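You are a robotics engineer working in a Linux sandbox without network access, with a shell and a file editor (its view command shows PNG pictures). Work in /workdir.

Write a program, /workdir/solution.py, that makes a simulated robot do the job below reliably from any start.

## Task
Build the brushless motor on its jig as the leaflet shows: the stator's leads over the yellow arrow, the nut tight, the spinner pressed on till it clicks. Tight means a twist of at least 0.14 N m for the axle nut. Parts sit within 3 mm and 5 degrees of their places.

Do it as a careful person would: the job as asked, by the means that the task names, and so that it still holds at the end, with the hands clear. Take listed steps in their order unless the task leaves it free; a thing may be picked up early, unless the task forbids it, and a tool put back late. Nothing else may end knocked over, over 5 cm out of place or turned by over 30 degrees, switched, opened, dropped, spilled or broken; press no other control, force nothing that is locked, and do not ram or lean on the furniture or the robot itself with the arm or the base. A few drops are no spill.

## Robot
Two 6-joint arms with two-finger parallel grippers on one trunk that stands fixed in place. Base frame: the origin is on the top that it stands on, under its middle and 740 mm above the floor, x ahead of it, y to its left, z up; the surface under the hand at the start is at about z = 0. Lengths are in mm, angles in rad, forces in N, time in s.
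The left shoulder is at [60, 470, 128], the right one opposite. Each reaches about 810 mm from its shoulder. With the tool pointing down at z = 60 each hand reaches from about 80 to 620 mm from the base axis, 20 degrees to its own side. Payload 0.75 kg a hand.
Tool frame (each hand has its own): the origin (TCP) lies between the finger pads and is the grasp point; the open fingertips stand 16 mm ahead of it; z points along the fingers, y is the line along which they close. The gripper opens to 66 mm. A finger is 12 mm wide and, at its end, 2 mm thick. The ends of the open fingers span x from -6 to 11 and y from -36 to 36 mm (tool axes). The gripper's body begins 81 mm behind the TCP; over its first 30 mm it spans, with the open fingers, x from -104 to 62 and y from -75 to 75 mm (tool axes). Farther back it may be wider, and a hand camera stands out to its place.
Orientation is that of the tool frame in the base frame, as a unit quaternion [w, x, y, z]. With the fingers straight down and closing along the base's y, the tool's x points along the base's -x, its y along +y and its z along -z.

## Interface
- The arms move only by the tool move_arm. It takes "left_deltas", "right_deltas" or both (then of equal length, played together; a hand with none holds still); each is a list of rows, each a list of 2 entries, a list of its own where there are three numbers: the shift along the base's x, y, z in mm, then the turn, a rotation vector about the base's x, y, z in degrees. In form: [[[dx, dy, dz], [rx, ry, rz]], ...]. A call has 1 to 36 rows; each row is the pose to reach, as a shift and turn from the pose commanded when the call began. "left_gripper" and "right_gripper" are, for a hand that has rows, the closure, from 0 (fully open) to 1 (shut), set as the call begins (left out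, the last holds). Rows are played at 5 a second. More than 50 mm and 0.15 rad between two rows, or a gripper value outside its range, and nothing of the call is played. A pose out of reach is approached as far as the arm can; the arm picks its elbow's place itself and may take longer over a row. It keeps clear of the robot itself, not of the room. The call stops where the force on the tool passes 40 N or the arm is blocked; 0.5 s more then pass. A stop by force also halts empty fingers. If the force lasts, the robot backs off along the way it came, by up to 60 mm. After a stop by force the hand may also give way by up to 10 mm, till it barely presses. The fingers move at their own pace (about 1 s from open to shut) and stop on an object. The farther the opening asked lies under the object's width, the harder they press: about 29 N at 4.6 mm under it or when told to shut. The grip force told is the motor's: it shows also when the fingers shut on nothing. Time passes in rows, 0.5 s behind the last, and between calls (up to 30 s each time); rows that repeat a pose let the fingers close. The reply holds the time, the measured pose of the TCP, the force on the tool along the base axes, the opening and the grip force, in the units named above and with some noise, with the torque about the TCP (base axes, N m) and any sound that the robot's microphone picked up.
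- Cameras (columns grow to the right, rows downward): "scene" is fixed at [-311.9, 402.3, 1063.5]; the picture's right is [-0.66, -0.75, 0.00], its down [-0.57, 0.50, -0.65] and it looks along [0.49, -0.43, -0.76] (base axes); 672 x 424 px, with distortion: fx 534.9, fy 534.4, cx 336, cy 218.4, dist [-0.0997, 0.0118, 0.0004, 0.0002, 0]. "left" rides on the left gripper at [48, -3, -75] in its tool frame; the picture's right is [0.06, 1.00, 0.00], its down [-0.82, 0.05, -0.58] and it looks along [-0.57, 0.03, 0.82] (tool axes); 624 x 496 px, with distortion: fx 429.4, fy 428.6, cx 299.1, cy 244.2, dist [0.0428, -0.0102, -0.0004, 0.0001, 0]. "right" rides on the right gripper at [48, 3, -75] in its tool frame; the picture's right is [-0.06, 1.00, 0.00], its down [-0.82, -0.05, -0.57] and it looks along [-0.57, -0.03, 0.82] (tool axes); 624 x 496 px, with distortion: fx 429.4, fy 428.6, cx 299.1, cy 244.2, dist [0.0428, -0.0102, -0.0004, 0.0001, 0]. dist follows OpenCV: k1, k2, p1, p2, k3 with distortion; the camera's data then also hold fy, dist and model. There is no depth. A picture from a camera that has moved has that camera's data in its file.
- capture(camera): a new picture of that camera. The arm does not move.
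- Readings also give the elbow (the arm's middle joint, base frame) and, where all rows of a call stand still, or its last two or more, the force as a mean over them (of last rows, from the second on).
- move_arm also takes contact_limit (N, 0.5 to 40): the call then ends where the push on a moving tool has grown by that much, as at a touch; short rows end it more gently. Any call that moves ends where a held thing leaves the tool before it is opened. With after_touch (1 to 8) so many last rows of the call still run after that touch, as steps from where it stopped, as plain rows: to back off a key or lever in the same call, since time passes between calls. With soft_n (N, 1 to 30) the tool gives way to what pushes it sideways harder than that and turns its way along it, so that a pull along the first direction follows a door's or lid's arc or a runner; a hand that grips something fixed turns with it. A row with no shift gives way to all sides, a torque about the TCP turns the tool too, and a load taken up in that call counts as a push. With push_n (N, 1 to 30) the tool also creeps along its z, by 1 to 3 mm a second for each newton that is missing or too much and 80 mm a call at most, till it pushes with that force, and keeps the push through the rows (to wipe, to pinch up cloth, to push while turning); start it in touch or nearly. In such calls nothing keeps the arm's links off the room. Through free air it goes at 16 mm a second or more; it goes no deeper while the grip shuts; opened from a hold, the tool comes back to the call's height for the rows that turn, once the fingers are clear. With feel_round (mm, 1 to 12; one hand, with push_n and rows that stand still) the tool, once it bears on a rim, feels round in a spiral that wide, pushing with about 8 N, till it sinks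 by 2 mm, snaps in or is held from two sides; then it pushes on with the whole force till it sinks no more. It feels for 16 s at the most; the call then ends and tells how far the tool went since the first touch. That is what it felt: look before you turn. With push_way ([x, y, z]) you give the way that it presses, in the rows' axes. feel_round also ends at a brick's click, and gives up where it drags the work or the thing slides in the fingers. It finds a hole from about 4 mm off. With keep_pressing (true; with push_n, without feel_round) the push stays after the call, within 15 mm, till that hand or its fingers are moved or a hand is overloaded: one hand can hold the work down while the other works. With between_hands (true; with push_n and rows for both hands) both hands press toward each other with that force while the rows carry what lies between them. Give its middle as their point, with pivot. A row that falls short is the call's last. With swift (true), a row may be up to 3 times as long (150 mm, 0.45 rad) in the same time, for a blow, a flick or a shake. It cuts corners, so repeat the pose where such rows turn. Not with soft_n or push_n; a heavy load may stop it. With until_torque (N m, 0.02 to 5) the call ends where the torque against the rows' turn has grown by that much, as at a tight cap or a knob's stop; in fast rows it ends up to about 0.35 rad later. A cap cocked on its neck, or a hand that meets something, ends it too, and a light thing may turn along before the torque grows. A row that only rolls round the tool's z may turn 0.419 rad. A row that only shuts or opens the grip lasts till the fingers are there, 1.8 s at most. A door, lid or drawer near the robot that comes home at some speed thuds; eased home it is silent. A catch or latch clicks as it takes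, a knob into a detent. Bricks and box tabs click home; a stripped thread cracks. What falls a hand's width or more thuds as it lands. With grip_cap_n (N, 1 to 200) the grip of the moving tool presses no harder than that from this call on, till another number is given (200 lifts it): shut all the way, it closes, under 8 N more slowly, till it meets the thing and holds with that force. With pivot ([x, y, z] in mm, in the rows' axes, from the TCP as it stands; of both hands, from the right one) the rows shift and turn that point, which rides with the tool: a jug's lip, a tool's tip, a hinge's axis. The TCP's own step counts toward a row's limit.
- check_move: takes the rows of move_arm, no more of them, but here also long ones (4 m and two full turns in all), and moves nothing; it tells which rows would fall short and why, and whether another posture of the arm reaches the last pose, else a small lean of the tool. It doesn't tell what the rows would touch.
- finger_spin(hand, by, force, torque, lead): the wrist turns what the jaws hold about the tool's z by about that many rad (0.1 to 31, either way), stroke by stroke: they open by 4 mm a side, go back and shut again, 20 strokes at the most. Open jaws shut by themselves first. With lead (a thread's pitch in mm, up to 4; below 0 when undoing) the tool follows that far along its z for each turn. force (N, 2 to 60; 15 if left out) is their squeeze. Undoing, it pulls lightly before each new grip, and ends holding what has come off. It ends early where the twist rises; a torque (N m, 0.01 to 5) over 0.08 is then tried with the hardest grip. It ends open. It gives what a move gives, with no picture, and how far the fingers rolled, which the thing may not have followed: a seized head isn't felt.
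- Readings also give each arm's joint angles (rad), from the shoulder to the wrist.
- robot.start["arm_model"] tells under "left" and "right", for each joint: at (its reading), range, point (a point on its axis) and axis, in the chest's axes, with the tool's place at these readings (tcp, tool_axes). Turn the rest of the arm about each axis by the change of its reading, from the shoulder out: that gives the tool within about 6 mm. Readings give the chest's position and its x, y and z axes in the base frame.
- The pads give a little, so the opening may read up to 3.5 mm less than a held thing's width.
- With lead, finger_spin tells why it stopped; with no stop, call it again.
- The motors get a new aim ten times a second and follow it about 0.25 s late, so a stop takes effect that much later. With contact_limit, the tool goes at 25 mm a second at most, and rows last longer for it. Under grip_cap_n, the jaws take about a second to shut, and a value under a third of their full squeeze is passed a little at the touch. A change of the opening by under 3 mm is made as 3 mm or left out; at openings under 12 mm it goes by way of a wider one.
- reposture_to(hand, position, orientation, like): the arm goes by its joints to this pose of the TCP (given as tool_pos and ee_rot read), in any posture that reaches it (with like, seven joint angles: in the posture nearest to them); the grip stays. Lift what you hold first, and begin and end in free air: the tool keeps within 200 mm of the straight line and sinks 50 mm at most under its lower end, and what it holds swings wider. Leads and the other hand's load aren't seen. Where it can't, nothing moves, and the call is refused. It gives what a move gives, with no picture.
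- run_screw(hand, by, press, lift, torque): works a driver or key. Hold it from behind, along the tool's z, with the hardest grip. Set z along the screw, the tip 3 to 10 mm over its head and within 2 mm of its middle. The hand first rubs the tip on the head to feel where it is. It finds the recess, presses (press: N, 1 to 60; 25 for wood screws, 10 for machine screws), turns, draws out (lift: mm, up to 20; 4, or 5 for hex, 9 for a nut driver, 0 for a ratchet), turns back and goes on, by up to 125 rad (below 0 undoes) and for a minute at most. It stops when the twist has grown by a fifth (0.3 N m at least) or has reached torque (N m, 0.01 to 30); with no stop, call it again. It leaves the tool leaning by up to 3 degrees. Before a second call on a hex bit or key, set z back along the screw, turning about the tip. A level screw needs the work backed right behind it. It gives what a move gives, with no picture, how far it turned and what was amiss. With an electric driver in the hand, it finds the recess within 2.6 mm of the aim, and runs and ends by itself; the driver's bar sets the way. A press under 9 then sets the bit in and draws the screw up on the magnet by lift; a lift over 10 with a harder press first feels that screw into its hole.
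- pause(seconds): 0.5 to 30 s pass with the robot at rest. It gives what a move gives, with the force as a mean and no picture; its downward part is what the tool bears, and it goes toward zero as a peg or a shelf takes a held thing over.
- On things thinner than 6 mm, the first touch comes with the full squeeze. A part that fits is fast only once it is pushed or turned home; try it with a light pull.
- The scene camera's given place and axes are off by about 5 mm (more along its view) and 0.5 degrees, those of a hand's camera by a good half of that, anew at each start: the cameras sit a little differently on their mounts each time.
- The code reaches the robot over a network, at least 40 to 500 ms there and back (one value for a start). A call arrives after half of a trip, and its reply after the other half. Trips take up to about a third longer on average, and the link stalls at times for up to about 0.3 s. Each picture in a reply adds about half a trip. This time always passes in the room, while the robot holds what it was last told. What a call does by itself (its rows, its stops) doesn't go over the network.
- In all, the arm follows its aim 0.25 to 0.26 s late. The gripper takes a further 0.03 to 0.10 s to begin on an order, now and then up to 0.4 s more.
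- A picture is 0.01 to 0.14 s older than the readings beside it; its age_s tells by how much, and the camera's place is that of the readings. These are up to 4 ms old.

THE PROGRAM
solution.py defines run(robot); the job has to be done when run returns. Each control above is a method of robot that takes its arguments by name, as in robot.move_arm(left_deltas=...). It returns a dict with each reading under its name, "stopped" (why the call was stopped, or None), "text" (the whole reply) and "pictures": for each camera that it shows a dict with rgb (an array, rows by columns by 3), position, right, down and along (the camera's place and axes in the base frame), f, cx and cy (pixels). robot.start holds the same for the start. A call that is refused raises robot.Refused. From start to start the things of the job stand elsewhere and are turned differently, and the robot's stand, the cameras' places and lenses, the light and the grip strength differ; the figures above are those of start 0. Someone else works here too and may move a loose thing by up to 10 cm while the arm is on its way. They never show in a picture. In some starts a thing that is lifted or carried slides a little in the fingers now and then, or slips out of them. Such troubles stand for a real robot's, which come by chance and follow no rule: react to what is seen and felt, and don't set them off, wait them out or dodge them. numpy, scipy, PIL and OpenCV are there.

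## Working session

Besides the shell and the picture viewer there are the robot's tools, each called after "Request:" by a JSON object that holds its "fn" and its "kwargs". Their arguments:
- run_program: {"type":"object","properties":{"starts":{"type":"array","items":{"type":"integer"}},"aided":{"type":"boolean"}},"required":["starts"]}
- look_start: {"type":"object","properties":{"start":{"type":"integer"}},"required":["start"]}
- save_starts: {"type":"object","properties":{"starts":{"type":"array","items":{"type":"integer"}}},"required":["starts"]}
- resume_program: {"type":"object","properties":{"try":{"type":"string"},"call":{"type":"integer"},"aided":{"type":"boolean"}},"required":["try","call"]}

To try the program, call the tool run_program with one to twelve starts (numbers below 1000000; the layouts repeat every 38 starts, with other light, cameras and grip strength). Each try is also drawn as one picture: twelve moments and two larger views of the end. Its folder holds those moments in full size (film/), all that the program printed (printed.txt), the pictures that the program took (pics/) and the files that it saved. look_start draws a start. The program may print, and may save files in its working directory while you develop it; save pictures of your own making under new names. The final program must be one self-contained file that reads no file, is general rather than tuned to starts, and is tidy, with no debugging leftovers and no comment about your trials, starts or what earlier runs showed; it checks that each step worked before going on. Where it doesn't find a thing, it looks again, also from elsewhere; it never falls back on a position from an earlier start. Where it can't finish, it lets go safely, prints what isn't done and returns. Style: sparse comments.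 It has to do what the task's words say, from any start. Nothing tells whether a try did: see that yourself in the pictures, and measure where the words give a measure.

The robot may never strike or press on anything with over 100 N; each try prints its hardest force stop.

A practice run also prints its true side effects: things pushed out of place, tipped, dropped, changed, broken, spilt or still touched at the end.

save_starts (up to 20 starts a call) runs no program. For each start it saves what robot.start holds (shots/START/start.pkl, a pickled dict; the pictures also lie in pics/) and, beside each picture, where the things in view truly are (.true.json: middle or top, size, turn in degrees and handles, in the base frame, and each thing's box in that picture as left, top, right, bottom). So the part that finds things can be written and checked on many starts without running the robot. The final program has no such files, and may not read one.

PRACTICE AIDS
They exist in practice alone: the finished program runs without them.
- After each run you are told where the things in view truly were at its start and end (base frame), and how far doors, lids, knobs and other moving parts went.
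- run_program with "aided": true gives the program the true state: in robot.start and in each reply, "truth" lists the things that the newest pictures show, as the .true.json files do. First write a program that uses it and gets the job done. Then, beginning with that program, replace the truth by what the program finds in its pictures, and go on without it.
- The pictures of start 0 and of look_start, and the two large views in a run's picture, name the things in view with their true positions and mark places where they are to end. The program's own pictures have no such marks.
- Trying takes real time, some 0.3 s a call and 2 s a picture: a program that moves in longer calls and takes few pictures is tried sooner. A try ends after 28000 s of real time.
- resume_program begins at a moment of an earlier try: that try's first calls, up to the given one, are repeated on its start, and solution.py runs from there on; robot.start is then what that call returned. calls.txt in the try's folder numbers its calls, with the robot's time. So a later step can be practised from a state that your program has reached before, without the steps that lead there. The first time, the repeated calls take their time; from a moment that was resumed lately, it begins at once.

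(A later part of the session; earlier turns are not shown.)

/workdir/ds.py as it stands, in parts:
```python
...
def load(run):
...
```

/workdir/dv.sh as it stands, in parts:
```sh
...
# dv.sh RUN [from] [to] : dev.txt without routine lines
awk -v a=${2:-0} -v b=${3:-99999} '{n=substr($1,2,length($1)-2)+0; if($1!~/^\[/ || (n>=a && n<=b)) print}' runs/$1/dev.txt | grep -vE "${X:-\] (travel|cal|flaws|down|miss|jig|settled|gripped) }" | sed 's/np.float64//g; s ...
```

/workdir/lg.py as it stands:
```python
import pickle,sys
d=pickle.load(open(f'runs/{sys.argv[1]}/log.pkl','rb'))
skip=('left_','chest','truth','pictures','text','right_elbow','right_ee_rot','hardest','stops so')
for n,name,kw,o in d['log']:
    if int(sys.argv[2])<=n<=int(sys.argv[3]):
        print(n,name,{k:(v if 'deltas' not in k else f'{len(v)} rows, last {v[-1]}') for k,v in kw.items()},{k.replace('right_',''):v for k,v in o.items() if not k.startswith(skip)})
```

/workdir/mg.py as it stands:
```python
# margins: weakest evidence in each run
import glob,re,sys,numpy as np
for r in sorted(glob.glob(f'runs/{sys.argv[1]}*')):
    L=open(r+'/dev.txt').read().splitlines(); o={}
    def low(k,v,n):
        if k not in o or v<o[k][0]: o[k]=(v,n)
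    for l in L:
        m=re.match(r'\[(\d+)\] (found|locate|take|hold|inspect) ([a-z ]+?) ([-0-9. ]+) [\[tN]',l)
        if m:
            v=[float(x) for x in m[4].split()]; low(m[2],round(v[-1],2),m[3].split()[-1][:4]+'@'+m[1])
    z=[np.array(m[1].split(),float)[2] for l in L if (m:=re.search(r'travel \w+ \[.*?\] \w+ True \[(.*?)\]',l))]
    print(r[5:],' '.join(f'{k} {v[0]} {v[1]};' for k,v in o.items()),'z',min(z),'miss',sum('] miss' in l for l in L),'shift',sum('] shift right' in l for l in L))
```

Request:
{"fn": "run_program", "kwargs": {"starts": [105,106,107,108,109,110,111,112], "aided": true}}

```text
start 105: the program ran to its end; ended at 750 s after 543 calls; force stops 0; side effects: none; picture: runs/033_start105/film.png
truly, at the start (base frame, mm): wound stator middle [352.0, 116.0, 9.0], turned -115.0 degrees; ball bearing middle [309.0, 72.0, 23.0], turned -115.0 degrees; ball bearing middle [264.0, -24.0, 23.0], turned -115.0 degrees; brass spacer middle [351.0, -64.0, 24.0], turned -115.0 degrees; rotor bell middle [365.0, -528.0, 26.0], turned 179.0 degrees; axle collar middle [228.0, -372.0, 22.0], turned -86.0 degrees; axle nut middle [218.0, -290.0, 7.0], turned 104.0 degrees; spinner cap middle [211.0, -197.0, 19.0], turned -115.0 degrees; rotor parts board middle [286.0, -413.0, 17.0], turned -86.0 degrees; motor jig middle [330.0, -200.0, 43.0], turned -90.0 degrees; motor leaflet middle [601.0, -196.0, 133.0], turned -93.0 degrees; stator parts board middle [335.0, -1.0, 17.0], turned -115.0 degrees
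truly, at the end (base frame, mm): wound stator middle [319.0, -199.0, 34.0], turned -91.0 degrees; rotor bell middle [331.0, -200.0, 50.0], turned -77.0 degrees; spinner cap middle [331.0, -200.0, 90.0], turned 6.0 degrees; rotor parts board middle [286.0, -413.0, 17.0], turned -86.0 degrees; motor jig middle [330.0, -200.0, 43.0], turned -90.0 degrees; motor leaflet middle [601.0, -196.0, 133.0], turned -93.0 degrees

start 106: the program ran to its end; ended at 813 s after 587 calls; force stops 0; side effects: none; picture: runs/033_start106/film.png
truly, at the start (base frame, mm): wound stator middle [429.0, 97.0, 9.0], turned 5.0 degrees; ball bearing middle [262.0, 167.0, 23.0], turned -109.0 degrees; ball bearing middle [227.0, 68.0, 23.0], turned -109.0 degrees; brass spacer middle [317.0, 36.0, 24.0], turned -109.0 degrees; rotor bell middle [198.0, -69.0, 21.0], turned -10.0 degrees; axle collar middle [295.0, -305.0, 22.0], turned -121.0 degrees; axle nut middle [305.0, -57.0, 7.0], turned -32.0 degrees; spinner cap middle [261.0, -406.0, 31.0], turned 33.0 degrees; motor jig middle [330.0, -150.0, 43.0], turned -90.0 degrees; stator parts board middle [296.0, 97.0, 17.0], turned -109.0 degrees; motor leaflet middle [564.0, -174.0, 133.0], turned -91.0 degrees; rotor parts board middle [320.0, -372.0, 17.0], turned -121.0 degrees
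truly, at the end (base frame, mm): wound stator middle [319.0, -151.0, 34.0], turned -89.0 degrees; rotor bell middle [331.0, -150.0, 50.0], turned -25.0 degrees; spinner cap middle [331.0, -150.0, 89.0], turned -170.0 degrees; rotor parts board middle [320.0, -372.0, 17.0], turned -121.0 degrees; motor jig middle [330.0, -150.0, 43.0], turned -90.0 degrees; motor leaflet middle [564.0, -174.0, 133.0], turned -91.0 degrees

start 107: the program ran to its end; ended at 877 s after 519 calls; force stops 0; side effects: none; picture: runs/033_start107/film.png
truly, at the start (base frame, mm): wound stator middle [205.0, -1.0, 9.0], turned 122.0 degrees; ball bearing middle [254.0, 112.0, 23.0], turned -73.0 degrees; ball bearing middle [286.0, 11.0, 23.0], turned -73.0 degrees; brass spacer middle [376.0, 40.0, 24.0], turned -73.0 degrees; rotor bell middle [204.0, -342.0, 21.0], turned 84.0 degrees; axle collar middle [295.0, -295.0, 22.0], turned -90.0 degrees; axle nut middle [376.0, -284.0, 19.0], turned 158.0 degrees; spinner cap middle [245.0, -475.0, 19.0], turned 73.0 degrees; rotor parts board middle [350.0, -340.0, 17.0], turned -90.0 degrees; motor jig middle [330.0, -150.0, 43.0], turned -90.0 degrees; stator parts board middle [323.0, 75.0, 17.0], turned -73.0 degrees
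truly, at the end (base frame, mm): wound stator middle [319.0, -150.0, 34.0], turned -90.0 degrees; rotor bell middle [330.0, -151.0, 50.0], turned 98.0 degrees; spinner cap middle [331.0, -151.0, 90.0], turned -96.0 degrees; rotor parts board middle [350.0, -340.0, 17.0], turned -90.0 degrees; motor jig middle [330.0, -150.0, 43.0], turned -90.0 degrees; stator parts board middle [323.0, 75.0, 17.0], turned -73.0 degrees

start 108: the program ran to its end; ended at 842 s after 569 calls; force stops 0; side effects: none; picture: runs/033_start108/film.png
truly, at the start (base frame, mm): wound stator middle [463.0, -73.0, 9.0], turned 164.0 degrees; ball bearing middle [294.0, 93.0, 23.0], turned -85.0 degrees; ball bearing middle [303.0, -12.0, 23.0], turned -85.0 degrees; brass spacer middle [397.0, -4.0, 24.0], turned -85.0 degrees; rotor bell middle [215.0, -164.0, 21.0], turned -147.0 degrees; axle collar middle [227.0, -295.0, 22.0], turned -86.0 degrees; axle nut middle [299.0, -395.0, 19.0], turned 140.0 degrees; spinner cap middle [111.0, -266.0, 19.0], turned -171.0 degrees; stator parts board middle [353.0, 42.0, 17.0], turned -85.0 degrees; motor jig middle [330.0, -150.0, 43.0], turned -90.0 degrees; rotor parts board middle [285.0, -335.0, 17.0], turned -86.0 degrees; motor leaflet middle [617.0, -159.0, 133.0], turned -90.0 degrees
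truly, at the end (base frame, mm): wound stator middle [320.0, -150.0, 34.0], turned -90.0 degrees; ball bearing middle [330.0, -150.0, 64.0], turned -103.0 degrees; ball bearing middle [330.0, -150.0, 47.0], turned -103.0 degrees; brass spacer middle [330.0, -150.0, 56.0], turned -81.0 degrees; rotor bell middle [330.0, -149.0, 50.0], turned -172.0 degrees; spinner cap middle [330.0, -149.0, 89.0], turned -76.0 degrees; rotor parts board middle [285.0, -335.0, 17.0], turned -86.0 degrees; motor jig middle [330.0, -150.0, 43.0], turned -90.0 degrees; motor leaflet middle [617.0, -159.0, 133.0], turned -90.0 degrees

start 109: the program ran to its end; ended at 775 s after 615 calls; force stops 0; side effects: none; picture: runs/033_start109/film.png
truly, at the start (base frame, mm): wound stator middle [127.0, 21.0, 9.0], turned -143.0 degrees; ball bearing middle [176.0, 86.0, 23.0], turned -71.0 degrees; ball bearing middle [211.0, -13.0, 23.0], turned -71.0 degrees; brass spacer middle [300.0, 18.0, 24.0], turned -71.0 degrees; rotor bell middle [421.0, -260.0, 33.0], turned -108.0 degrees; axle collar middle [323.0, -292.0, 22.0], turned -89.0 degrees; axle nut middle [440.0, -185.0, 7.0], turned -126.0 degrees; spinner cap middle [387.0, -379.0, 31.0], turned -68.0 degrees; stator parts board middle [246.0, 52.0, 17.0], turned -71.0 degrees; motor jig middle [330.0, -150.0, 43.0], turned -90.0 degrees; rotor parts board middle [379.0, -336.0, 17.0], turned -89.0 degrees; motor leaflet middle [607.0, -194.0, 133.0], turned -91.0 degrees
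truly, at the end (base frame, mm): wound stator middle [321.0, -153.0, 34.0], turned -92.0 degrees; rotor bell middle [332.0, -152.0, 50.0], turned -99.0 degrees; spinner cap middle [332.0, -152.0, 90.0], turned -160.0 degrees; rotor parts board middle [379.0, -336.0, 17.0], turned -89.0 degrees; motor jig middle [332.0, -153.0, 43.0], turned -93.0 degrees; motor leaflet middle [607.0, -194.0, 133.0], turned -91.0 degrees

start 110: the program ran to its end; ended at 810 s after 610 calls; force stops 0; side effects: none; picture: runs/033_start110/film.png
truly, at the start (base frame, mm): wound stator middle [285.0, 213.0, 9.0], turned -133.0 degrees; ball bearing middle [199.0, 142.0, 23.0], turned -88.0 degrees; ball bearing middle [203.0, 37.0, 23.0], turned -88.0 degrees; brass spacer middle [298.0, 41.0, 24.0], turned -88.0 degrees; rotor bell middle [249.0, -486.0, 21.0], turned 160.0 degrees; axle collar middle [249.0, -296.0, 22.0], turned -84.0 degrees; axle nut middle [317.0, -270.0, 19.0], turned 155.0 degrees; spinner cap middle [426.0, -354.0, 19.0], turned 92.0 degrees; rotor parts board middle [308.0, -336.0, 17.0], turned -84.0 degrees; motor leaflet middle [563.0, -143.0, 133.0], turned -89.0 degrees; motor jig middle [280.0, -150.0, 43.0], turned -90.0 degrees; stator parts board middle [256.0, 89.0, 17.0], turned -88.0 degrees
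truly, at the end (base frame, mm): wound stator middle [270.0, -150.0, 34.0], turned -90.0 degrees; brass spacer middle [280.0, -150.0, 56.0], turned -100.0 degrees; rotor bell middle [280.0, -150.0, 50.0], turned -139.0 degrees; spinner cap middle [280.0, -150.0, 90.0], turned 78.0 degrees; rotor parts board middle [308.0, -336.0, 17.0], turned -84.0 degrees; motor jig middle [280.0, -150.0, 43.0], turned -90.0 degrees; motor leaflet middle [563.0, -143.0, 133.0], turned -89.0 degrees; stator parts board middle [255.0, 87.0, 17.0], turned -87.0 degrees

start 111: the program ran to its end; ended at 943 s after 580 calls; force stops 0; side effects: none; picture: runs/033_start111/film.png
truly, at the start (base frame, mm): wound stator middle [416.0, 119.0, 21.0], turned -151.0 degrees; ball bearing middle [319.0, 161.0, 23.0], turned -125.0 degrees; ball bearing middle [259.0, 74.0, 23.0], turned -125.0 degrees; brass spacer middle [337.0, 20.0, 24.0], turned -125.0 degrees; rotor bell middle [235.0, -472.0, 27.0], turned -15.0 degrees; axle collar middle [272.0, -338.0, 22.0], turned -76.0 degrees; axle nut middle [241.0, -146.0, 7.0], turned -53.0 degrees; spinner cap middle [326.0, -433.0, 31.0], turned 19.0 degrees; stator parts board middle [333.0, 84.0, 17.0], turned -125.0 degrees; motor jig middle [330.0, -150.0, 43.0], turned -90.0 degrees; rotor parts board middle [336.0, -368.0, 17.0], turned -76.0 degrees; motor leaflet middle [600.0, -186.0, 133.0], turned -86.0 degrees
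truly, at the end (base frame, mm): wound stator middle [319.0, -150.0, 34.0], turned -90.0 degrees; rotor bell middle [330.0, -151.0, 50.0], turned 30.0 degrees; spinner cap middle [330.0, -151.0, 90.0], turned -89.0 degrees; rotor parts board middle [336.0, -369.0, 17.0], turned -76.0 degrees; motor jig middle [330.0, -150.0, 43.0], turned -90.0 degrees; motor leaflet middle [600.0, -186.0, 133.0], turned -86.0 degrees

start 112: the program ran to its end; ended at 788 s after 496 calls; force stops 0; side effects: none; picture: runs/033_start112/film.png
truly, at the start (base frame, mm): wound stator middle [161.0, -119.0, 9.0], turned 52.0 degrees; ball bearing middle [271.0, 47.0, 23.0], turned -99.0 degrees; ball bearing middle [254.0, -57.0, 23.0], turned -99.0 degrees; rotor bell middle [416.0, -218.0, 21.0], turned -93.0 degrees; axle collar middle [302.0, -354.0, 22.0], turned -126.0 degrees; axle nut middle [180.0, -246.0, 7.0], turned 27.0 degrees; spinner cap middle [212.0, -506.0, 19.0], turned -91.0 degrees; rotor parts board middle [320.0, -423.0, 17.0], turned -126.0 degrees; motor jig middle [280.0, -200.0, 43.0], turned -90.0 degrees; motor leaflet middle [565.0, -194.0, 133.0], turned -90.0 degrees
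truly, at the end (base frame, mm): wound stator middle [269.0, -200.0, 34.0], turned -90.0 degrees; rotor bell middle [281.0, -200.0, 50.0], turned -79.0 degrees; spinner cap middle [281.0, -200.0, 90.0], turned -70.0 degrees; rotor parts board middle [320.0, -423.0, 17.0], turned -126.0 degrees; motor jig middle [280.0, -200.0, 43.0], turned -90.0 degrees; motor leaflet middle [565.0, -194.0, 133.0], turned -90.0 degrees
```

```bash
cd /workdir && cat rep.sh && ./rep.sh 033 && python3 mg.py 033 | tail -25
```

```text
#!/bin/bash
# rep.sh PREFIX : troubles, wrench peaks, snaps
for r in runs/$1*; do echo "== ${r#runs/} $(grep -c . $r/dev.txt) $(grep '] time' $r/dev.txt | tail -1) $(grep -c 'SOUND heard snap' $r/dev.txt)snap $(grep wrench $r/dev.txt | python3 -c "
import sys,re
for l in sys.stdin:
    v=eval(re.search(r'\[[-0-9, ]+\](?= )',l[l.index('wrench'):])[0]); print('wrench',len(v),max(v),end=' ')")"; grep -E "TROUBLE|TUMBLED|Error|SOUND" $r/dev.txt | grep -v 'heard snap' | cut -c1-120; cat $r/printed.txt 2>/dev/null | head -3; done
== 033_start105 366 [543] time 1161.46 110.7 1snap wrench 5 25 
== 033_start106 396 [587] time 1347.87 141.62 1snap wrench 19 27 
== 033_start107 353 [519] time 1406.76 120.23 1snap wrench 24 26 
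== 033_start108 377 [569] time 1294.48 126.0 1snap wrench 6 26 
[289] TROUBLE the rotor bell is not where it was
== 033_start109 383 [615] time 1329.77 122.27 1snap wrench 39 22 
[244] TROUBLE the upper bearing slipped out of the hand
== 033_start110 406 [610] time 1310.0 173.57 1snap wrench 7 24 
== 033_start111 407 [580] time 1398.21 144.27 1snap wrench 7 23 
== 033_start112 346 [496] time 1217.8 111.9 1snap wrench 5 23 
033_start105 found 0.75 bell@96; locate 0.82 bell@289; take 0.76 nut@378; hold 0.71 stat@143; inspect 0.81 nut@477; z -8.0 miss 21 shift 0
033_start106 found 0.77 spac@96; locate 0.77 spin@525; take 0.73 nut@424; hold 0.78 nut@442; inspect 0.84 nut@521; z -12.9 miss 20 shift 1
033_start107 found 0.83 spac@96; locate 0.87 spac@193; take 0.84 spin@464; hold 0.71 nut@370; inspect 0.78 nut@456; z -16.4 miss 19 shift 0
033_start108 found 0.77 nut@96; locate 0.0 bell@298; take 0.0 bell@289; hold 0.77 stat@141; inspect 0.81 nut@497; z -17.4 miss 21 shift 0
033_start109 found 0.78 spac@96; locate 0.92 bell@315; take 0.78 nut@412; hold 0.82 nut@434; inspect 0.17 bear@256; z -8.9 miss 21 shift 0
033_start110 found 0.64 spin@96; locate 0.72 spin@515; take 0.83 nut@426; hold 0.82 nut@433; inspect 0.84 nut@511; z -9.7 miss 20 shift 3
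033_start111 found 0.76 coll@96; locate 0.85 spin@513; take 0.83 nut@429; hold 0.7 nut@436; inspect 0.79 nut@509; z -13.2 miss 24 shift 1
033_start112 found 0.79 spac@96; locate 0.86 bell@269; take 0.8 spac@195; hold 0.77 stat@128; inspect 0.81 nut@427; z -9.5 miss 17 shift 0
```

```bash
cd /workdir && grep -E "\] (jig|nut grip|stroke|wrench|foot|=====|press) " runs/033_start109/dev.txt | awk '/===== nut/{f=1} f' | sed 's/np.float64//g' | cut -c1-190 | head -60
```

```text
[404] ===== nut
[421] jig 53 0.91 [-0.7 -1.7 -1.7  0.0  0.2  0.1]
[425] jig 53 0.9 [ 0.0  0.6 -0.5 -0.0  0.1 -0.0]
[434] jig 50 0.89 [-0.2  0.3 -0.4 -0.0  0.1 -0.0]
[438] stroke True 0.07 2.68 0.06 [-1.6 -2.2  5.0] 23.2 [ -0.1   0.3 103.3]
[438] foot 84.48
[442] jig 52 1.0 [-0.3 -0.1 -0.7  0.2  0.0  0.1]
[449] nut grip 24.4 12.3 [-0.7  0.4 -0.1  0.1 -0.6  0.0] [ 1.7  1.6 -0.4]
[450] stroke True -2.66 2.65 0.12 [-0.6 -1.7 -2.7] 23.5 [  1.1  -0.5 104.1]
[450] foot 83.42
[454] jig 63 0.9 [ 1.6 -2.6 -0.6  0.2 -0.0 -2.4]
[457] nut grip 24.4 16.3 [-0.8 -0.0 -0.7 -0.4 -0.1 -0.1] [-1.1 -1.0 -0.4]
[458] stroke True -2.68 2.63 0.09 [-3.3 -5.1 -8.8] 23.5 [ -0.5   0.4 106.2]
[458] foot 82.37
[461] jig 64 0.9 [-0.0 -0.1 -0.5  0.2 -0.0 -0.1]
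[468] nut grip 24.4 11.7 [-0.4 -0.1  1.0 -0.5 -0.1 -0.2] [0.7 0.2 1.7]
[469] stroke True -2.69 2.62 0.06 [ 0.6 -1.1  0.5] 23.5 [-0.0  2.1 99.0]
[469] foot 81.31
[472] jig 60 0.92 [ 0.1 -0.0 -0.5  0.2 -0.0  0.0]
[474] nut grip 24.4 15.6 [ 1.1 -0.0  0.2  0.1  0.4 -0.1] [-3.9 -5.7  0.2]
[475] stroke True -2.69 2.62 0.09 [-5.8 -5.7  0.4] 23.5 [-0.2 -1.0 98.0]
[475] foot 80.25
[478] jig 61 0.92 [ 0.2 -0.2 -0.5  0.2 -0.0 -0.1]
[482] nut grip 24.4 11.5 [-0.9 -0.4 -0.6 -0.4  0.4 -0.3] [-4.7 -5.4 -0.1]
[483] stroke True -2.68 0.19 -0.01 [1.4 3.5 0.8] 24.4 [-0.4  0.7 98.7]
[483] foot 79.68
[486] jig 61 0.86 [-0.3  0.3 -0.6  0.2 -0.0  0.1]
[490] nut grip 23.2 16.1 [ 0.6  0.2 -0.4  0.8  0.5  0.0] [-4.3 -6.0 -0.7]
[491] stroke True -2.7 0.16 0.17 [-2.9 -3.2  0.5] 23.5 [-0.8 -0.7 98.0]
[491] foot 79.11
[496] jig 74 0.83 [ 0.0 -0.0 -0.5  0.1 -0.1  0.1]
[502] nut grip 24.1 23.8 [ 0.6  0.1 -0.7  0.0  0.4  0.1] [1.2 2.4 0.1]
[540] wrench 0.06 [0, 1, 9, 9, 12, 9, 0, 11, 9, 6, 4, 8, 6, 1, -1, 1, 0, 0, 1, -1, -4, -8, -5, -1, 1, 5, 3, 10, 15, 13, 17, 18, 21, 14, 14, 18, 19, 20, 22] 23.2
[546] jig 85 1.0 [ 0.4 -0.1 -0.5 -0.0  0.1 -0.2]
[549] jig 47 0.87 [ 0.2  0.7 -0.7 -0.0  0.1  0.0]
[549] ===== spinner
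[568] jig 0 0.0 [0.0 0.0 0.0 0.0 0.0 0.0]
[572] jig 0 0.0 [0.0 0.0 0.0 0.0 0.0 0.0]
[584] jig 77 0.97 [-0.1 -0.4 -0.7 -0.0  0.1  0.0]
[587] jig 43 0.86 [-0.2 -0.0 -0.7 -0.0  0.1 -0.1]
[594] press -2 True [-0.9  0.1 -1.5 -0.1 -0.2  0.4] [0.8 0.7 4.4] 24.1 snap
[595] press 0 True [-0.6  0.0 -0.6  0.4 -0.1 -0.1] [2.8 2.9 5.3] 24.4 snap
[596] press 2 True [-1.1 -0.3 -1.2 -0.3 -0.3  0.0] [-0.1  1.4  4.2] 23.8 snap
[597] press 4 True [-1.0 -0.1  0.4  0.5 -0.7  0.2] [-1.1  0.4 10.4] 25.5 snap
[598] press 6 True [-1.0 -0.3  0.4  0.1 -0.6  0.1] [ 0.6  2.0 14.1] 25.5 snap
[604] jig 79 0.96 [-0.5 -0.5 -0.6 -0.0  0.1  0.1]
[607] jig 48 0.87 [ 0.8  1.1 -0.7 -0.0  0.1 -0.1]
```

```bash
cd /workdir && cat > o17.py <<'EOF'
import pickle,glob,re,os,numpy as np
from scipy.spatial.transform import Rotation as R
np.set_printoptions(suppress=True,precision=0,linewidth=220)
for r in sorted(glob.glob('runs/03[123]_*')):
    L=None
    for l in open(r+'/dev.txt'):
        m=re.match(r'\[(\d+)\] wrench (\S+) (\[.*\])',l)
        if not m: continue
        L=L or {x[0]:x for x in pickle.load(open(r+'/log.pkl','rb'))['log']}
        n=int(m[1]); k=len(eval(m[3]))-1; a=[];b=[];F=[]
        for i in range(n-k+1,n+1):
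            o=L[i][3]; w,*v=o['right_ee_rot']; z=R.from_quat([*v,w]).as_matrix()[:,2]; M=np.array(o['right_moment']); a.append(M[2]); b.append(-M@z); F.append(np.hypot(*o['right_wrist_force'][:2]))
        a,b=np.array(a)*100,np.array(b)*100
        print(r[9:],m[2],k,'tilt %.1f'%np.degrees(np.arccos(-z[2])),'Mxy %.2f'%np.hypot(*M[:2]),'F %.0f'%F[-1],a[-6:],'diff %.1f'%(b-a)[-3:].mean())
EOF
python3 o17.py; python3 lg.py 033_start109 539 540 | cut -c1-600
```

```text
start126 0.04 14 tilt 3.4 Mxy 0.30 F 5 [24. 21. 24. 23. 24. 28.] diff -0.6
start90 0.07 21 tilt 2.2 Mxy 0.22 F 2 [23. 23. 21. 26. 26. 30.] diff -0.8
start90 0.07 25 tilt 2.1 Mxy 0.17 F 2 [22. 25. 25. 25. 27. 31.] diff 0.1
start91 0.03 6 tilt 3.5 Mxy 0.36 F 6 [11. 16. 22. 23. 24. 26.] diff 0.5
start92 0.04 42 tilt 1.9 Mxy 0.18 F 8 [18. 20. 20. 21. 24. 29.] diff -0.1
start93 0.03 18 tilt 2.2 Mxy 0.18 F 0 [17. 20. 27. 17. 25. 26.] diff 0.1
start94 0.06 39 tilt 3.9 Mxy 0.19 F 4 [22. 24. 19. 18. 29. 25.] diff -0.7
start94 0.06 42 tilt 3.6 Mxy 0.12 F 3 [23. 23. 26. 22. 29. 28.] diff -0.5
start95 0.03 4 tilt 2.6 Mxy 0.19 F 3 [ 5. 19. 24. 26.] diff -0.3
start96 0.04 21 tilt 1.2 Mxy 0.23 F 3 [12. 17. 21. 16. 27. 23.] diff -0.2
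start100 0.04 11 tilt 0.7 Mxy 0.11 F 1 [16. 22. 21. 18. 27. 27.] diff 0.1
start101 0.03 36 tilt 2.7 Mxy 0.08 F 1 [19. 21. 22. 23. 24. 25.] diff -0.6
start102 0.03 5 tilt 0.8 Mxy 0.28 F 6 [ 8. 13. 19. 28. 23.] diff 0.2
start103 0.03 23 tilt 1.8 Mxy 0.04 F 1 [ 8. 12. 17. 17. 27. 25.] diff 0.0
start104 0.03 37 tilt 2.5 Mxy 0.33 F 0 [23. 23. 24. 22. 23. 29.] diff 0.2
start97 0.03 29 tilt 2.6 Mxy 0.30 F 4 [16. 18. 21. 17. 25. 25.] diff -0.7
start99 0.03 17 tilt 0.8 Mxy 0.13 F 6 [12. 17. 20. 24. 23. 27.] diff -0.0
start105 0.02 4 tilt 1.0 Mxy 0.26 F 5 [10. 10. 27. 25.] diff -0.4
start106 0.05 18 tilt 4.1 Mxy 0.30 F 0 [24. 24. 22. 24. 25. 32.] diff 1.0
start107 0.05 23 tilt 3.6 Mxy 0.17 F 3 [16. 16. 18. 26. 22. 31.] diff -0.0
start108 0.03 5 tilt 2.7 Mxy 0.39 F 5 [ 2. 21. 21. 19. 29.] diff -0.6
start109 0.06 38 tilt 2.8 Mxy 0.13 F 4 [20. 20. 24. 25. 26. 28.] diff 0.5
start110 0.05 6 tilt 0.5 Mxy 0.24 F 3 [ 4. 16. 22. 22. 29. 29.] diff 0.2
start111 0.04 6 tilt 1.7 Mxy 0.03 F 5 [ 3. 16. 27. 22. 27. 26.] diff 0.3
start112 0.03 4 tilt 2.0 Mxy 0.16 F 2 [ 8. 16. 23. 26.] diff -0.4
539 move_arm {'right_deltas': '3 rows, last [[0.0, 0.001, 0.0], [0.0439, -0.0105, -0.6861]]'} {'stopped': None, 'time': 689.9, 'tool_pos': [331.1, -156.7, 98.3], 'wrist_force': [1.9, 3.0, 0.3], 'mean force': [2.84, 3.58, -0.22], 'moment': [-0.16, 0.02, 0.26], 'width': 23.2, 'grasp_force': 24.1, 'joint angles': [0.88, 0.265, 0.0, 1.66, -0.049, 1.232, -2.281], "right joints allow a turn about the tool's z of": [5.236, -0.698]}
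540 move_arm {'right_deltas': '3 rows, last [[0.0, 0.001, 0.0], [0.0439, -0.0105, -0.6861]]'} {'stopped': None, 'time': 691.0, 'tool_pos': [331.1, -156.6, 98.3], 'wrist_force': [2.8, 3.2, 0.4], 'mean force': [2.85, 4.05, 0.1], 'moment': [-0.12, 0.05, 0.28], 'width': 23.2, 'grasp_force': 24.2, 'joint angles': [0.88, 0.265, 0.0, 1.66, -0.049, 1.232, -2.269], "right joints allow a turn about the tool's z of": [5.236, -0.698]}
```

```bash
cd /workdir && ./build.sh final && wc solution.py && awk 'length>120{print FILENAME": "FNR": "length}' solution.py && cat src/10_geometry.py && sed -n 1,95p src/20_picture.py && cat src/30_jig.py
```

```text
  2123  13079 100373 solution.py
solution.py: 867: 123
solution.py: 1091: 122
solution.py: 1262: 121
solution.py: 1677: 122
solution.py: 1879: 125
solution.py: 1942: 121
"""Builds the brushless motor on its jig. Lengths are in mm, angles in rad."""
import contextlib
import copy
import functools
import itertools

import cv2
import numpy as np
from scipy.ndimage import gaussian_filter1d
from scipy.optimize import least_squares
from scipy.spatial.transform import Rotation

X, Y, Z = np.eye(3)
DOWN = np.diag([-1.0, 1.0, -1.0])


class Lost(Exception):
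    """Something is missing that the job cannot do without."""


class Trouble(Exception):
    """A step did not work out."""


# ---------------------------------------------------------------- geometry

def rot(vector):
    return cv2.Rodrigues(np.asarray(vector, float))[0]


def rotvec(R):
    return Rotation.from_matrix(R).as_rotvec()


def pose(R=None, t=(0, 0, 0)):
    T = np.eye(4)
    T[:3, 3] = t
    if R is not None:
        T[:3, :3] = R
    return T


def shift(t):
    return pose(None, t)


def inv(T):
    return pose(T[:3, :3].T, -T[:3, :3].T @ T[:3, 3])


def apply(T, points):
    return np.asarray(points, float) @ T[:3, :3].T + T[:3, 3]


def nudged(T, step):
    return T @ pose(rot(step[3:]), step[:3])


def offset(A, B):
    """The step that takes pose A to pose B, in A's axes."""
    D = inv(A) @ B
    return np.r_[D[:3, 3], rotvec(D[:3, :3])]


def norm(v):
    return np.linalg.norm(v, axis=-1)


def unit(v):
    return v / np.maximum(norm(v), 1e-9)[..., None]


def heading(angle):
    angle = np.asarray(angle, float)
    return np.stack([np.cos(angle), np.sin(angle), 0 * angle], -1)


def azimuth(v):
    return np.arctan2(v[1], v[0])


def wrap(angle):
    return (angle + np.pi) % (2 * np.pi) - np.pi


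def swing(a, b):
    """The smallest rotation that takes direction a to direction b."""
    axis = np.cross(a, b)
    return rot(unit(axis) * np.arctan2(norm(axis), np.dot(a, b)))


def tilt(T):
    return np.arccos(np.clip(T[2, 2], -1, 1))


def slant(tools):
    return np.arccos(np.clip(-tools[..., 2, 2], -1, 1))


def orthonormal(M):
    u, _, vt = np.linalg.svd(M)
    return u @ vt


def lattice(low, high, step):
    axes = [np.linspace(a, b, int(np.ceil((b - a) / step)) + 1) for a, b in zip(low, high)]
    return np.stack(np.meshgrid(*axes), -1).reshape(-1, 3)


def facing(yaw, lean=0.0):
    """Tool axes: the camera looks toward yaw; the fingers lean that way from straight down."""
    return rot(Z * yaw) @ rot(-Y * lean) @ DOWN


# ---------------------------------------------------------------- pictures and edge fitting

BLUE = np.array([-0.5, -0.5, 1.0])
DARK = np.array([-0.4, -0.4, -0.4])
WHITE = np.array([0.0, 0.0, 1.0])
WOOD = np.array([1.0, 0.0, -1.0])
RED = np.array([1.0, -1.5, 0.5])
BRASS = np.array([0.3, 0.5, -1.3])
BRASS_ON_RED = np.array([-0.2, 0.9, -1.0])
COPPER = np.array([1.0, -0.6, -0.4])
ANY = np.zeros(3)
TINT = 1.35 * np.eye(3) - 0.3  # Makes a change of hue count for more than one of brightness.


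class Picture:
    def __init__(self, data):
        self.rgb = np.asarray(data["rgb"], np.float32)
        self.size = np.array(self.rgb.shape[1::-1])
        self.focal = np.array([data["f"], data.get("fy", data["f"])])
        self.centre = np.array([data["cx"], data["cy"]])
        self.dist = np.array(data.get("dist", np.zeros(5)), float)
        axes = np.column_stack([data["right"], data["down"], data["along"]])
        self.told = pose(orthonormal(axes), data["position"])
        self.pose = self.told
        self.free = np.pad(np.ones(self.size[::-1] - 2, np.float32), 1)

    @property
    def eye(self):
        return self.pose[:3, 3]

    def lens(self, P):
        depth = np.maximum(P[..., 2], 1e-3)
        x, y = np.clip(P[..., 0] / depth, -1.5, 1.5), np.clip(P[..., 1] / depth, -1.5, 1.5)
        k1, k2, p1, p2, k3 = self.dist
        r = x * x + y * y
        gain = 1 + r * (k1 + r * (k2 + r * k3))
        return self.centre + self.focal * np.stack(
            [x * gain + 2 * p1 * x * y + p2 * (r + 2 * x * x),
             y * gain + p1 * (r + 2 * y * y) + 2 * p2 * x * y], -1)

    def project(self, points, T=np.eye(4)):
        return self.lens(apply(inv(self.pose) @ T, points))

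    def at_height(self, pixels, z):
        K = np.array([[self.focal[0], 0, self.centre[0]], [0, self.focal[1], self.centre[1]], [0, 0, 1]])
        flat = cv2.undistortPoints(np.asarray(pixels, float).reshape(-1, 1, 2), K, self.dist)[:, 0]
        rays = np.c_[flat, np.ones(len(flat))] @ self.pose[:3, :3].T
        return self.eye + rays * ((z - self.eye[2]) / np.minimum(rays[:, 2], -1e-3))[:, None]

    def shows(self, pixels):
        return sample(self.free, pixels) > 0.99

    def hide(self, pixels, margin=3):
        hull = cv2.convexHull(np.round(pixels).astype(np.int32).reshape(-1, 2))
        cv2.fillConvexPoly(self.free, hull, 0)
        cv2.polylines(self.free, [hull], True, 0, 2 * margin)

    def without(self, T, radius, low, high):
        """This picture with a cylinder hidden."""
        view = copy.copy(self)
        view.free = self.free.copy()
        view.hide(self.project(np.concatenate([arc(radius, z, 16, ANY)[:, 0] for z in (low, high)]), T))
        return view

    def reduced(self, factor):
        view = copy.copy(self)
        view.size = self.size // factor
        width, height = view.size * factor
        view.rgb, view.free = (cv2.resize(image[:height, :width], view.size, interpolation=cv2.INTER_AREA)
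                               for image in (self.rgb, self.free))
        view.focal, view.centre = self.focal / factor, (self.centre + 0.5) / factor - 0.5
        return view

    @functools.lru_cache(20)
    def slopes(self, colour):
        """The gradient of a colour at each pixel, as a complex number."""
        if not any(colour):
            dark, blue = (self.slopes(tuple(c)) for c in (DARK, 1.5 * BLUE))
            return np.where(abs(dark) > abs(blue), dark, blue)
        down, right = np.gradient(cv2.GaussianBlur(self.rgb @ np.float32(colour), (0, 0), 1.3))
        return np.complex64(right + 1j * down)


def sample(image, pixels):
    flat = np.asarray(pixels, np.float32).reshape(-1, 2)
    rows = np.zeros((-(-max(len(flat), 1) // 1024) * 1024, 2), np.float32)
    rows[:len(flat)] = flat
    values = cv2.remap(image, rows.reshape(-1, 1024, 2), None, cv2.INTER_LINEAR)
    return values.reshape(len(rows), -1)[:len(flat)].reshape(np.shape(pixels)[:-1] + image.shape[2:])


# A rim is an array of edge points, each with its place, its tangent, the way out of the
# thing, and the colour weights that are higher inside than outside.


# ---------------------------------------------------------------- the jig
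# Its frame stands on the table under the axle; the yellow arrow points along -x.

JIG_TOP, MOUNT_TOP, BOSS_TOP, AXLE_TOP = 20.0, 25.4, 43.0, 86.0


def jig_plate():
    edges = []
    for angle in np.arange(4) * np.pi / 2:
        edges.append(arc(23.9, MOUNT_TOP, 12, BLUE, angle - 0.5, angle + 0.5))
        u, v = heading(angle + np.pi / 4), heading(angle + 3 * np.pi / 4)
        for side in (v, -v):
            edge = side * 5.56 + Z * 24.4
            edges.append(line(u * 27 + edge, u * 39 + edge, 6, side, BLUE))
        edges.append(line(u * 41.86 - 3 * v + Z * 24.4, u * 41.86 + 3 * v + Z * 24.4, 4, u, BLUE))
        edges.append(arc(3.37, 26.0, 10, -BLUE, centre=u * 36.33))
    for s in (-1, 1):
        edges.append(line((50 * s, -54, JIG_TOP), (50 * s, 54, JIG_TOP), 20, X * s, DARK))
        edges.append(line((-44, 60 * s, JIG_TOP), (44, 60 * s, JIG_TOP), 20, Y * s, DARK))
    return np.concatenate(edges)


def jig_arrow():
    edges = [line((-33.7, -1, JIG_TOP), (-33.7, 1, JIG_TOP), 2, X, -BLUE)]
    for s in (-1, 1):
        edges.append(line((-34.7, 1.9 * s, JIG_TOP), (-39, 1.9 * s, JIG_TOP), 3, Y * s, -BLUE))
        edges.append(line((-41.25, 3.42 * s, JIG_TOP), (-44.45, 0.85 * s, JIG_TOP), 3, Y * s - X, -BLUE))
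    return np.concatenate(edges)


JIG_PLATE, JIG_ARROW = jig_plate(), jig_arrow()


def jig_shape(stack=()):
    """The jig's edges that show past the cylinders (radius, low, high) stacked on it."""
    def shape(eye):
        edges = turned_away(JIG_PLATE, eye, 0.15)
        if not stack:
            edges = np.concatenate([edges, JIG_ARROW])
        for radius, low, high in [(9.8, MOUNT_TOP, BOSS_TOP), (5, BOSS_TOP, AXLE_TOP), *stack]:
            edges = edges[~behind(edges[:, 0], eye, radius + 1, low, high)]
        extra = [] if stack else [flanks(9.8, 28, 38, 5, -BLUE, eye)]
        bare = max([50] + [high + 8 for _, _, high in stack])
        if bare < 72:
            extra.append(flanks(4.93, bare, 76, int(76 - bare) // 3, ANY, eye))
        return np.concatenate([edges, *extra])
    return shape


def spot_jig(picture, near, span, yaws, scales=(0.92, 1.0, 1.08)):
    """Finds the blue cross round a place; gives the jig's rough pose and how well it matched."""
    blue = picture.rgb @ BLUE / (picture.rgb.mean(2) + 20)
    grid = np.arange(-span - 60, span + 61, 1.5)
    ground = np.stack(np.broadcast_arrays(near[0] + grid[:, None], near[1] + grid, MOUNT_TOP), -1)
    plan = sample((blue > 0.22).astype(np.float32), picture.project(ground))
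    a, b = np.meshgrid(*[np.arange(-54, 55, 1.5)] * 2, indexing="ij")
    best = (0.0, np.eye(4))
    for scale in scales:
        for yaw in yaws:
            c, s = np.cos(yaw + np.pi / 4) / scale, np.sin(yaw + np.pi / 4) / scale
            u, v = abs(a * c + b * s), abs(b * c - a * s)
            r = np.hypot(u, v)
            cross = ((r < 24) | (np.maximum(u, v) < 42) & (np.minimum(u, v) < 5.5)) & (r > 10)
            match = cv2.matchTemplate(plan, cross.astype(np.float32), cv2.TM_CCOEFF_NORMED)
            i, j = np.unravel_index(match.argmax(), match.shape)
            if match[i, j] > best[0]:
                middle = picture.eye + (ground[i + 36, j + 36] - picture.eye) / scale
                best = (match[i, j], pose(rot(Z * yaw), middle - Z * MOUNT_TOP))
    return best[1], best[0]
```

```bash
cd /workdir && cat src/60_room.py src/62_scene.py
```

```text
# ---------------------------------------------------------------- keeping clear

RIGHT_SHOULDER = np.array([60, -470])
BOARD_TOP, BOARD_HALF = 12.0, np.array([90, 95])
# The pegs on the two boards, as (x, y, radius, top).
STATOR_PEGS = [(-55, -55, 7, 26), (50, -55, 7, 26), (50, 40, 5, 26), (-35, 40, 16.5, 16.5), (-35, 40, 9, 27)]
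ROTOR_PEGS = [(-45, -55, 5, 25), (50, -55, 3.5, 17)]


class Solid:
    """A box, or a cylinder along z, between two corners in some frame."""

    def __init__(self, T, low, high, turned=False):
        low, high = np.array(low, float), np.array(high, float)
        self.into, self.half, self.turned = inv(T @ shift((low + high) / 2)), (high - low) / 2, turned

    def cover(self, picture):
        """Hides this solid in a picture."""
        points = lattice(-self.half, self.half, max(20, self.half.max() / 6))
        if self.turned:
            points[:, :2] *= np.minimum(1, self.half[0] / (norm(points[:, :2]) + 1e-9))[:, None]
        seen = apply(inv(self.into @ picture.pose), points)
        if (seen[:, 2] > 10).any():
            picture.hide(picture.lens(seen[seen[:, 2] > 10]))

    def distance(self, points):
        local = abs(apply(self.into, points))
        gaps = local - self.half
        if self.turned:
            gaps = np.stack([norm(local[..., :2]) - self.half[0], gaps[..., 2]], -1)
        return norm(np.maximum(gaps, 0)) + np.minimum(gaps.max(-1), 0)


def cylinder(T, radius, low, high):
    return Solid(T, (-radius, -radius, low), (radius, radius, high), True)


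def part_solids(part, T):
    leads = [Solid(T, (20, -6, 0), (44, 6, 5))] if part is STATOR else []
    return [cylinder(T, *size) for size in part.bulk] + leads


@functools.lru_cache
def gripper_balls(width):
    """Balls (x, y, z, radius) that cover the gripper, in the tool's frame."""
    balls = []
    for depth in (0, 3, 7, 12, 18, 25, 33, 42, 52, 63, 74):
        front, thick = 8.7 + 0.22 * depth + max(0, depth - 40) * 0.7, 1.8 + 0.37 * min(depth, 55)
        points = lattice((-1.4 - 0.167 * depth, 0, 0), (front, thick, 0), 5 + depth / 5)
        for s in (-1, 1):
            balls.append(np.c_[(points + [0, width / 2, 16 - depth]) * [1, s, 1], np.full(len(points), depth / 25)])
    for low, high, step in [((-22, -72, -108), (29, 72, -84), 19), ((32, -12, -93), (60, 12, -70), 14),
                            ((-103, -24, -152), (-20, 24, -103), 25)]:
        points = lattice(low, high, step)
        balls.append(np.c_[points, np.full(len(points), 8)])
    balls.append([[0, 0, z, 48] for z in (-150, -180, -210)])
    return np.concatenate(balls)


def load_balls(part, held):
    rings = [arc(r, z, 12, ANY)[:, 0] for r in (part.radius, part.radius / 2) for z in (0, part.height / 2)]
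    points = np.concatenate(rings + [[Z * part.height]] + ([[X * 33, X * 44]] if part is STATOR else []))
    return np.c_[apply(held, points), np.zeros(len(points))]


class Room:
    """What stands about, as lists of solids under names."""

    def __init__(self):
        base = np.eye(4)
        self.tops = {}
        self.solids = {
            "table": [Solid(base, (-2000, -2000, -100), (2000, 2000, 0))],
            "robot": [cylinder(base, 60, 0, 600)]
            + [cylinder(shift([60, y, 0]), r, 0, z) for y in (-470, 470) for r, z in ((105, 22), (65, 150))]}

    def set_jig(self, T, stack):
        self.tops["jig"] = (T, (50, 60), JIG_TOP + 2)
        self.solids["jig"] = [Solid(T, (-50, -60, 0), (50, 60, JIG_TOP)), cylinder(T, 42, 0, 26)]
        self.solids["axle"] = [cylinder(T, *size) for size in [(9.8, 20, BOSS_TOP), (5, 20, AXLE_TOP), *stack]]
        if stack:
            self.solids["axle"].append(Solid(T, (-44, -6, STATOR.seat), (-20, 6, STATOR.seat + 5)))

    def set_leaflet(self, T):
        self.solids["leaflet"] = [Solid(T, (-3, -212, -4), (12, 212, 300)),
                                  Solid(T @ inv(LEAFLET_LEAN), (90, -212, 0), (195, 212, 130))]

    def set_walls(self, front, right):
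        self.solids["walls"] = [Solid(np.eye(4), (-2000, -2000, 0), (2000, right, 2000)),
                                Solid(np.eye(4), (front, -2000, 0), (2000, 2000, 2000))]

    def add_board(self, T):
        self.tops[len(self.tops)] = (T, BOARD_HALF, BOARD_TOP)
        self.solids.setdefault("boards", []).append(Solid(T, (*-BOARD_HALF, 0), (*BOARD_HALF, BOARD_TOP)))
        self.solids.setdefault("rails", []).append(Solid(T, (-90, 87, 0), (90, 95, 34)))

    def add_pegs(self, T, pegs):
        self.solids.setdefault("pegs", []).extend(cylinder(T @ shift([x, y, 0]), r, 0, z) for x, y, r, z in pegs)

    def cover(self, picture, names):
        for name in names:
            for solid in self.solids.get(name, []):
                solid.cover(picture)

    def ground(self, points, margin=0):
        """The height of what lies under points; NaN within a margin of a step."""
        heights = np.zeros(np.shape(points)[:-1])
        for T, half, top in self.tops.values():
            outside = (abs(apply(inv(T), points)[..., :2]) - half).max(-1)
            heights += np.where(abs(outside) < margin, np.nan, top * (outside < 0))
        return heights

    def grounded(self, part, T, eye):
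        """A part's pose, moved along the line of sight till it no longer sinks into what it lies on."""
        middle = apply(T, part.middle)
        sunk = self.ground(middle) + apply(part.resting(T[:3, :3]), part.middle)[2] - middle[2]
        return shift((eye - middle) / (eye - middle)[2] * (sunk if 0 < sunk < 25 else 0)) @ T

    def gaps(self, poses, balls, skip=()):
        """The gap to each solid at each pose."""
        poses = np.reshape(poses, (-1, 4, 4))
        points = balls[:, :3] @ poses[:, :3, :3].transpose(0, 2, 1) + poses[:, None, :3, 3]
        solids = [solid for name, group in self.solids.items() if name not in skip for solid in group]
        return np.array([(solid.distance(points) - balls[:, 3]).min(1) for solid in solids]).T

    def crowding(self, poses, balls, skip=(), room=8):
        """A cost for each pose that grows as things come near, and is infinite where they touch."""
        gaps = self.gaps(poses, balls, skip)
        return np.where(gaps.min(1) < 0.3, np.inf, (np.maximum(1 - gaps / room, 0) ** 2).sum(1))


# ---------------------------------------------------------------- finding the fixtures

def by_arrow(picture, T):
    """Which of the four like turns of the jig's cross its arrow shows."""
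    def yellowness(S):
        arrow, beside = (sample(picture.rgb, picture.project([[-41, y, JIG_TOP] for y in ys], S)).mean(0)
                         for ys in ((-1, 0, 1), (-11, 11)))
        return (beside - arrow) @ BLUE
    return max(spun(T, 4), key=yellowness)


def find_jig(picture):
    """The jig's pose in the scene picture; None if it does not show."""
    spots = [spot_jig(picture, P, 60, np.arange(9) * np.pi / 18, [1]) for P in lattice((180, -300, 0), (420, 60, 0), 120)]
    fit = best_fit(Fit([picture], jig_shape(), S, [5, 5, 0.01, 1e-4, 1e-4, 0.1], (3, 2, 2))
                    for T, _ in sorted(spots, key=lambda spot: -spot[1])[:6] for S in spun(T, 4))
    say("jig", fit.hits, fit.quality) #dev
    return fit.pose if fit.quality > 0.5 else None


# The leaflet's frame lies in the middle of its lower edge, with z up its face.
LEAFLET_LEAN = pose(rot(Y * 0.52), Z * 4)
LEAFLET = np.concatenate([line((0, -205, 0), (0, 205, 0), 40, -Z, WHITE),
                          line((0, -205, 297), (0, 205, 297), 30, Z, WHITE)]
                         + [line((0, 210 * s, 5), (0, 210 * s, 292), 25, Y * s, WHITE) for s in (-1, 1)])


def find_leaflet(picture, jig):
    score, T = highest(best_shift(picture, lambda eye: LEAFLET, pose(rot(Z * yaw), jig[:3, 3] + P) @ LEAFLET_LEAN, 40)
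                       for P in lattice((120, -160, 0), (280, 160, 0), 80) for yaw in np.arange(-0.3, 0.31, 0.03))
    say("leaflet", score) #dev
    return Fit([picture], lambda eye: LEAFLET, T, [8, 8, 1, 0.003, 0.005, 0.02], (4, 3, 2)).pose


PLAN = np.stack(np.meshgrid(np.arange(0, 800, 2.0), np.arange(-800, 400, 2.0), BOARD_TOP, indexing="ij"), -1)[:, :, 0]


def wood_plan(pictures):
    """A plan of the table: 1 where things are the colour of wood, -1 where not, 0 where unseen."""
    layers = []
    for picture in pictures:
        warmth = cv2.GaussianBlur(picture.rgb @ np.float32(WOOD) / (picture.rgb.mean(2) + 20), (0, 0), 1.5)
        pixels, rays = picture.project(PLAN), picture.eye - PLAN
        seen = picture.shows(pixels) & (rays[..., 2] > 0.5 * norm(rays))
        layers.append((sample(warmth, pixels), seen / norm(rays) ** 2))
    values = np.concatenate([warmth[weight > 0] for warmth, weight in layers])
    table = np.percentile(values, 30)
    votes = sum(np.clip((warmth - table - 0.2) / 0.1, -1, 1) * weight for warmth, weight in layers)
    return np.float32(votes / (sum(weight for _, weight in layers) + 1e-9))


def table_reach(plan, positions):
    """Where along a plan's rows the table ends; the first position if it cannot be seen to."""
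    steps = (plan[4:] - plan[:-4] > 1.3).sum(1)
    return positions[steps.argmax() + 2 if steps.max() > 25 else 0]


def board_shape(eye):
    """A board's outline; its rail runs along +y."""
    edges = []
    for out, reach, length, top in ((X, 90, 80, 12), (-X, 90, 80, 12), (-Y, 95, 85, 12), (Y, 95, 85, 34)):
        middle, along = out * reach + Z * top * (eye @ out < reach), np.cross(Z, out) * length
        edges.append(line(middle - along, middle + along, 24, out, WOOD))
    return np.concatenate(edges + [line((-85, 87, 34), (85, 87, 34), 24, -Y, ANY)])


def find_boards(pictures, plan):
    a, b = np.meshgrid(*[np.arange(-150, 151, 2.0)] * 2, indexing="ij")
    yaws, matches = np.arange(30) * np.pi / 60, []
    for yaw in yaws:
        size = np.maximum(abs(a * np.cos(yaw) + b * np.sin(yaw)), abs(b * np.cos(yaw) - a * np.sin(yaw)))
        pattern = np.float32((size < 92) * (0.3 + (size > 78)) - 1.0 * (size > 96) * (size < 110))
        matches.append(cv2.filter2D(plan, -1, pattern / abs(pattern).sum(), borderType=cv2.BORDER_CONSTANT))
    matches, boards = np.array(matches), []
    for _ in range(2):
        k, i, j = np.unravel_index(matches.argmax(), matches.shape)
        T = pose(rot(Z * yaws[k]), PLAN[i, j] * [1, 1, 0])
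        views = [picture for picture in pictures if norm((picture.eye - T[:3, 3])[:2]) < 280]
        fits = [Fit(views, board_shape, S, [6, 6, 1, 0.005, 0.005, 0.05], (12, 8, 5, 3, 3)) for S in spun(T, 4)]
        say("board", matches.max(), [(f.hits, round(float(f.quality), 2)) for f in fits]) #dev
        if matches.max() > 0.45:
            boards.append(best_fit(fits).pose)
        matches[:, norm(PLAN - PLAN[i, j]) < 160] = 0
    return boards
```

```bash
cd /workdir && awk 'length>120{print}' solution.py && python3 - <<'EOF'
import ast,collections
t=ast.parse(open('solution.py').read())
defs=set(); uses=collections.Counter()
for n in ast.walk(t):
    if isinstance(n,(ast.FunctionDef,ast.ClassDef)): defs.add(n.name)
    elif isinstance(n,ast.Name):
        if isinstance(n.ctx,ast.Store): defs.add(n.id)
        else: uses[n.id]+=1
    elif isinstance(n,ast.Attribute):
        if isinstance(n.ctx,ast.Store): defs.add(n.attr)
        else: uses[n.attr]+=1
    elif isinstance(n,ast.arg): defs.add(n.arg)
    elif isinstance(n,ast.alias): defs.add(n.asname or n.name)
print('unused',[d for d in defs if not uses[d]])
# unused locals
for f in ast.walk(t):
    if isinstance(f,ast.FunctionDef):
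        st={n.id for n in ast.walk(f) if isinstance(n,ast.Name) and isinstance(n.ctx,ast.Store)}|{a.arg for a in f.args.args}
        ld={n.id for n in ast.walk(f) if isinstance(n,ast.Name) and isinstance(n.ctx,ast.Load)}
        u=st-ld-{'_','self'}
        if u: print(f.name,u)
EOF
grep -n "say(\|mark(\|truth\|DEG" solution.py; grep -c '#' solution.py; grep -n '#' solution.py | grep -v -- '-----' | cut -c1-150
```

```text
        self.play([self.q + self.eased()] * 2, **{self.side + "_gripper": float(np.clip(1 - width / 66, 0, 1))}, **options)
    spots = [spot_jig(picture, P, 60, np.arange(9) * np.pi / 18, [1]) for P in lattice((180, -300, 0), (420, 60, 0), 120)]
    views = [picture.without(np.eye(4), 5, top + 3, AXLE_TOP) if top < AXLE_TOP - 3 else picture for picture in pictures]
        self.room.set_walls(table_reach(plan[305:], PLAN[305:, 0, 0]), table_reach(plan[:, 95::-1].T, PLAN[0, 95::-1, 1]))
                goals = [(TurnOver(hand, self.room, part, T), 0), (SetAside(free_spots(hand, self.room, part, 5), rest), 20)]
            picture = self.view(hand, apply(self.jig @ seat, part.middle), [(first + turn, lean, 175) for turn in TURNS])
unused ['at_height', 'run', '__init__', 'ok', '_']
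find_leaflet {'score'}
ends {'held'}
ends {'held'}
take {'ok'}
34
126:TINT = 1.35 * np.eye(3) - 0.3  # Makes a change of hue count for more than one of brightness.
206:# A rim is an array of edge points, each with its place, its tangent, the way out of the
207:# thing, and the colour weights that are higher inside than outside.
371:# Its frame stands on the table under the axle; the yellow arrow points along -x.
443:# A part's frame lies in the middle of its foot, with z along its bore.
502:    edges[abs(edges[:, 0, 2] - 12.5 * (eye[2] > 6)) < 0.1, 3] = ANY  # The face that shows may glint.
514:PAD = 3.6  # The middle of the finger pads lies this far toward the camera from the tool's axis.
548:NUT.least_match = 0.4  # Its knurled outline is not quite round.
551:PLAIN = (SPACER, COLLAR, NUT)  # Their outlines hardly tell a lean.
636:LAST_RESORT = 50  # The cost of a move that is never planned for, but made if nothing else is left.
638:# Joint offsets, sag, the camera's seat (shift, turn) and the shoulder's seat (shift, tilt).
647:        self.high[0] = 1.39  # Turned farther inward, the arm would meet the trunk.
742:        # The hand starts out told to point straight down, and sags a little from there.
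784:        # The camera's and the tool's readings differ by a constant shift.
951:# The pegs on the two boards, as (x, y, radius, top).
1097:# The leaflet's frame lies in the middle of its lower edge, with z up its face.
1277:TIPPING = np.radians([-41, 49])  # The leans between which a hand can tip a part over near the table.
1554:        self.room.set_walls(610, -610)  # The hands keep inside these till the walls have been seen.
1559:        self.tried = []  # The grasps tried on the part in work.
1833:            rising = place[:3, 2 if is_lying(place) else 0]  # On the way over, a stator's leads have to go up.
1930:NUT_TORQUE = 0.21  # More than the 0.14 N m asked for, as the reading is noisy.
1931:# With their feet below these heights, parts slide the rest of the way down by themselves.
```

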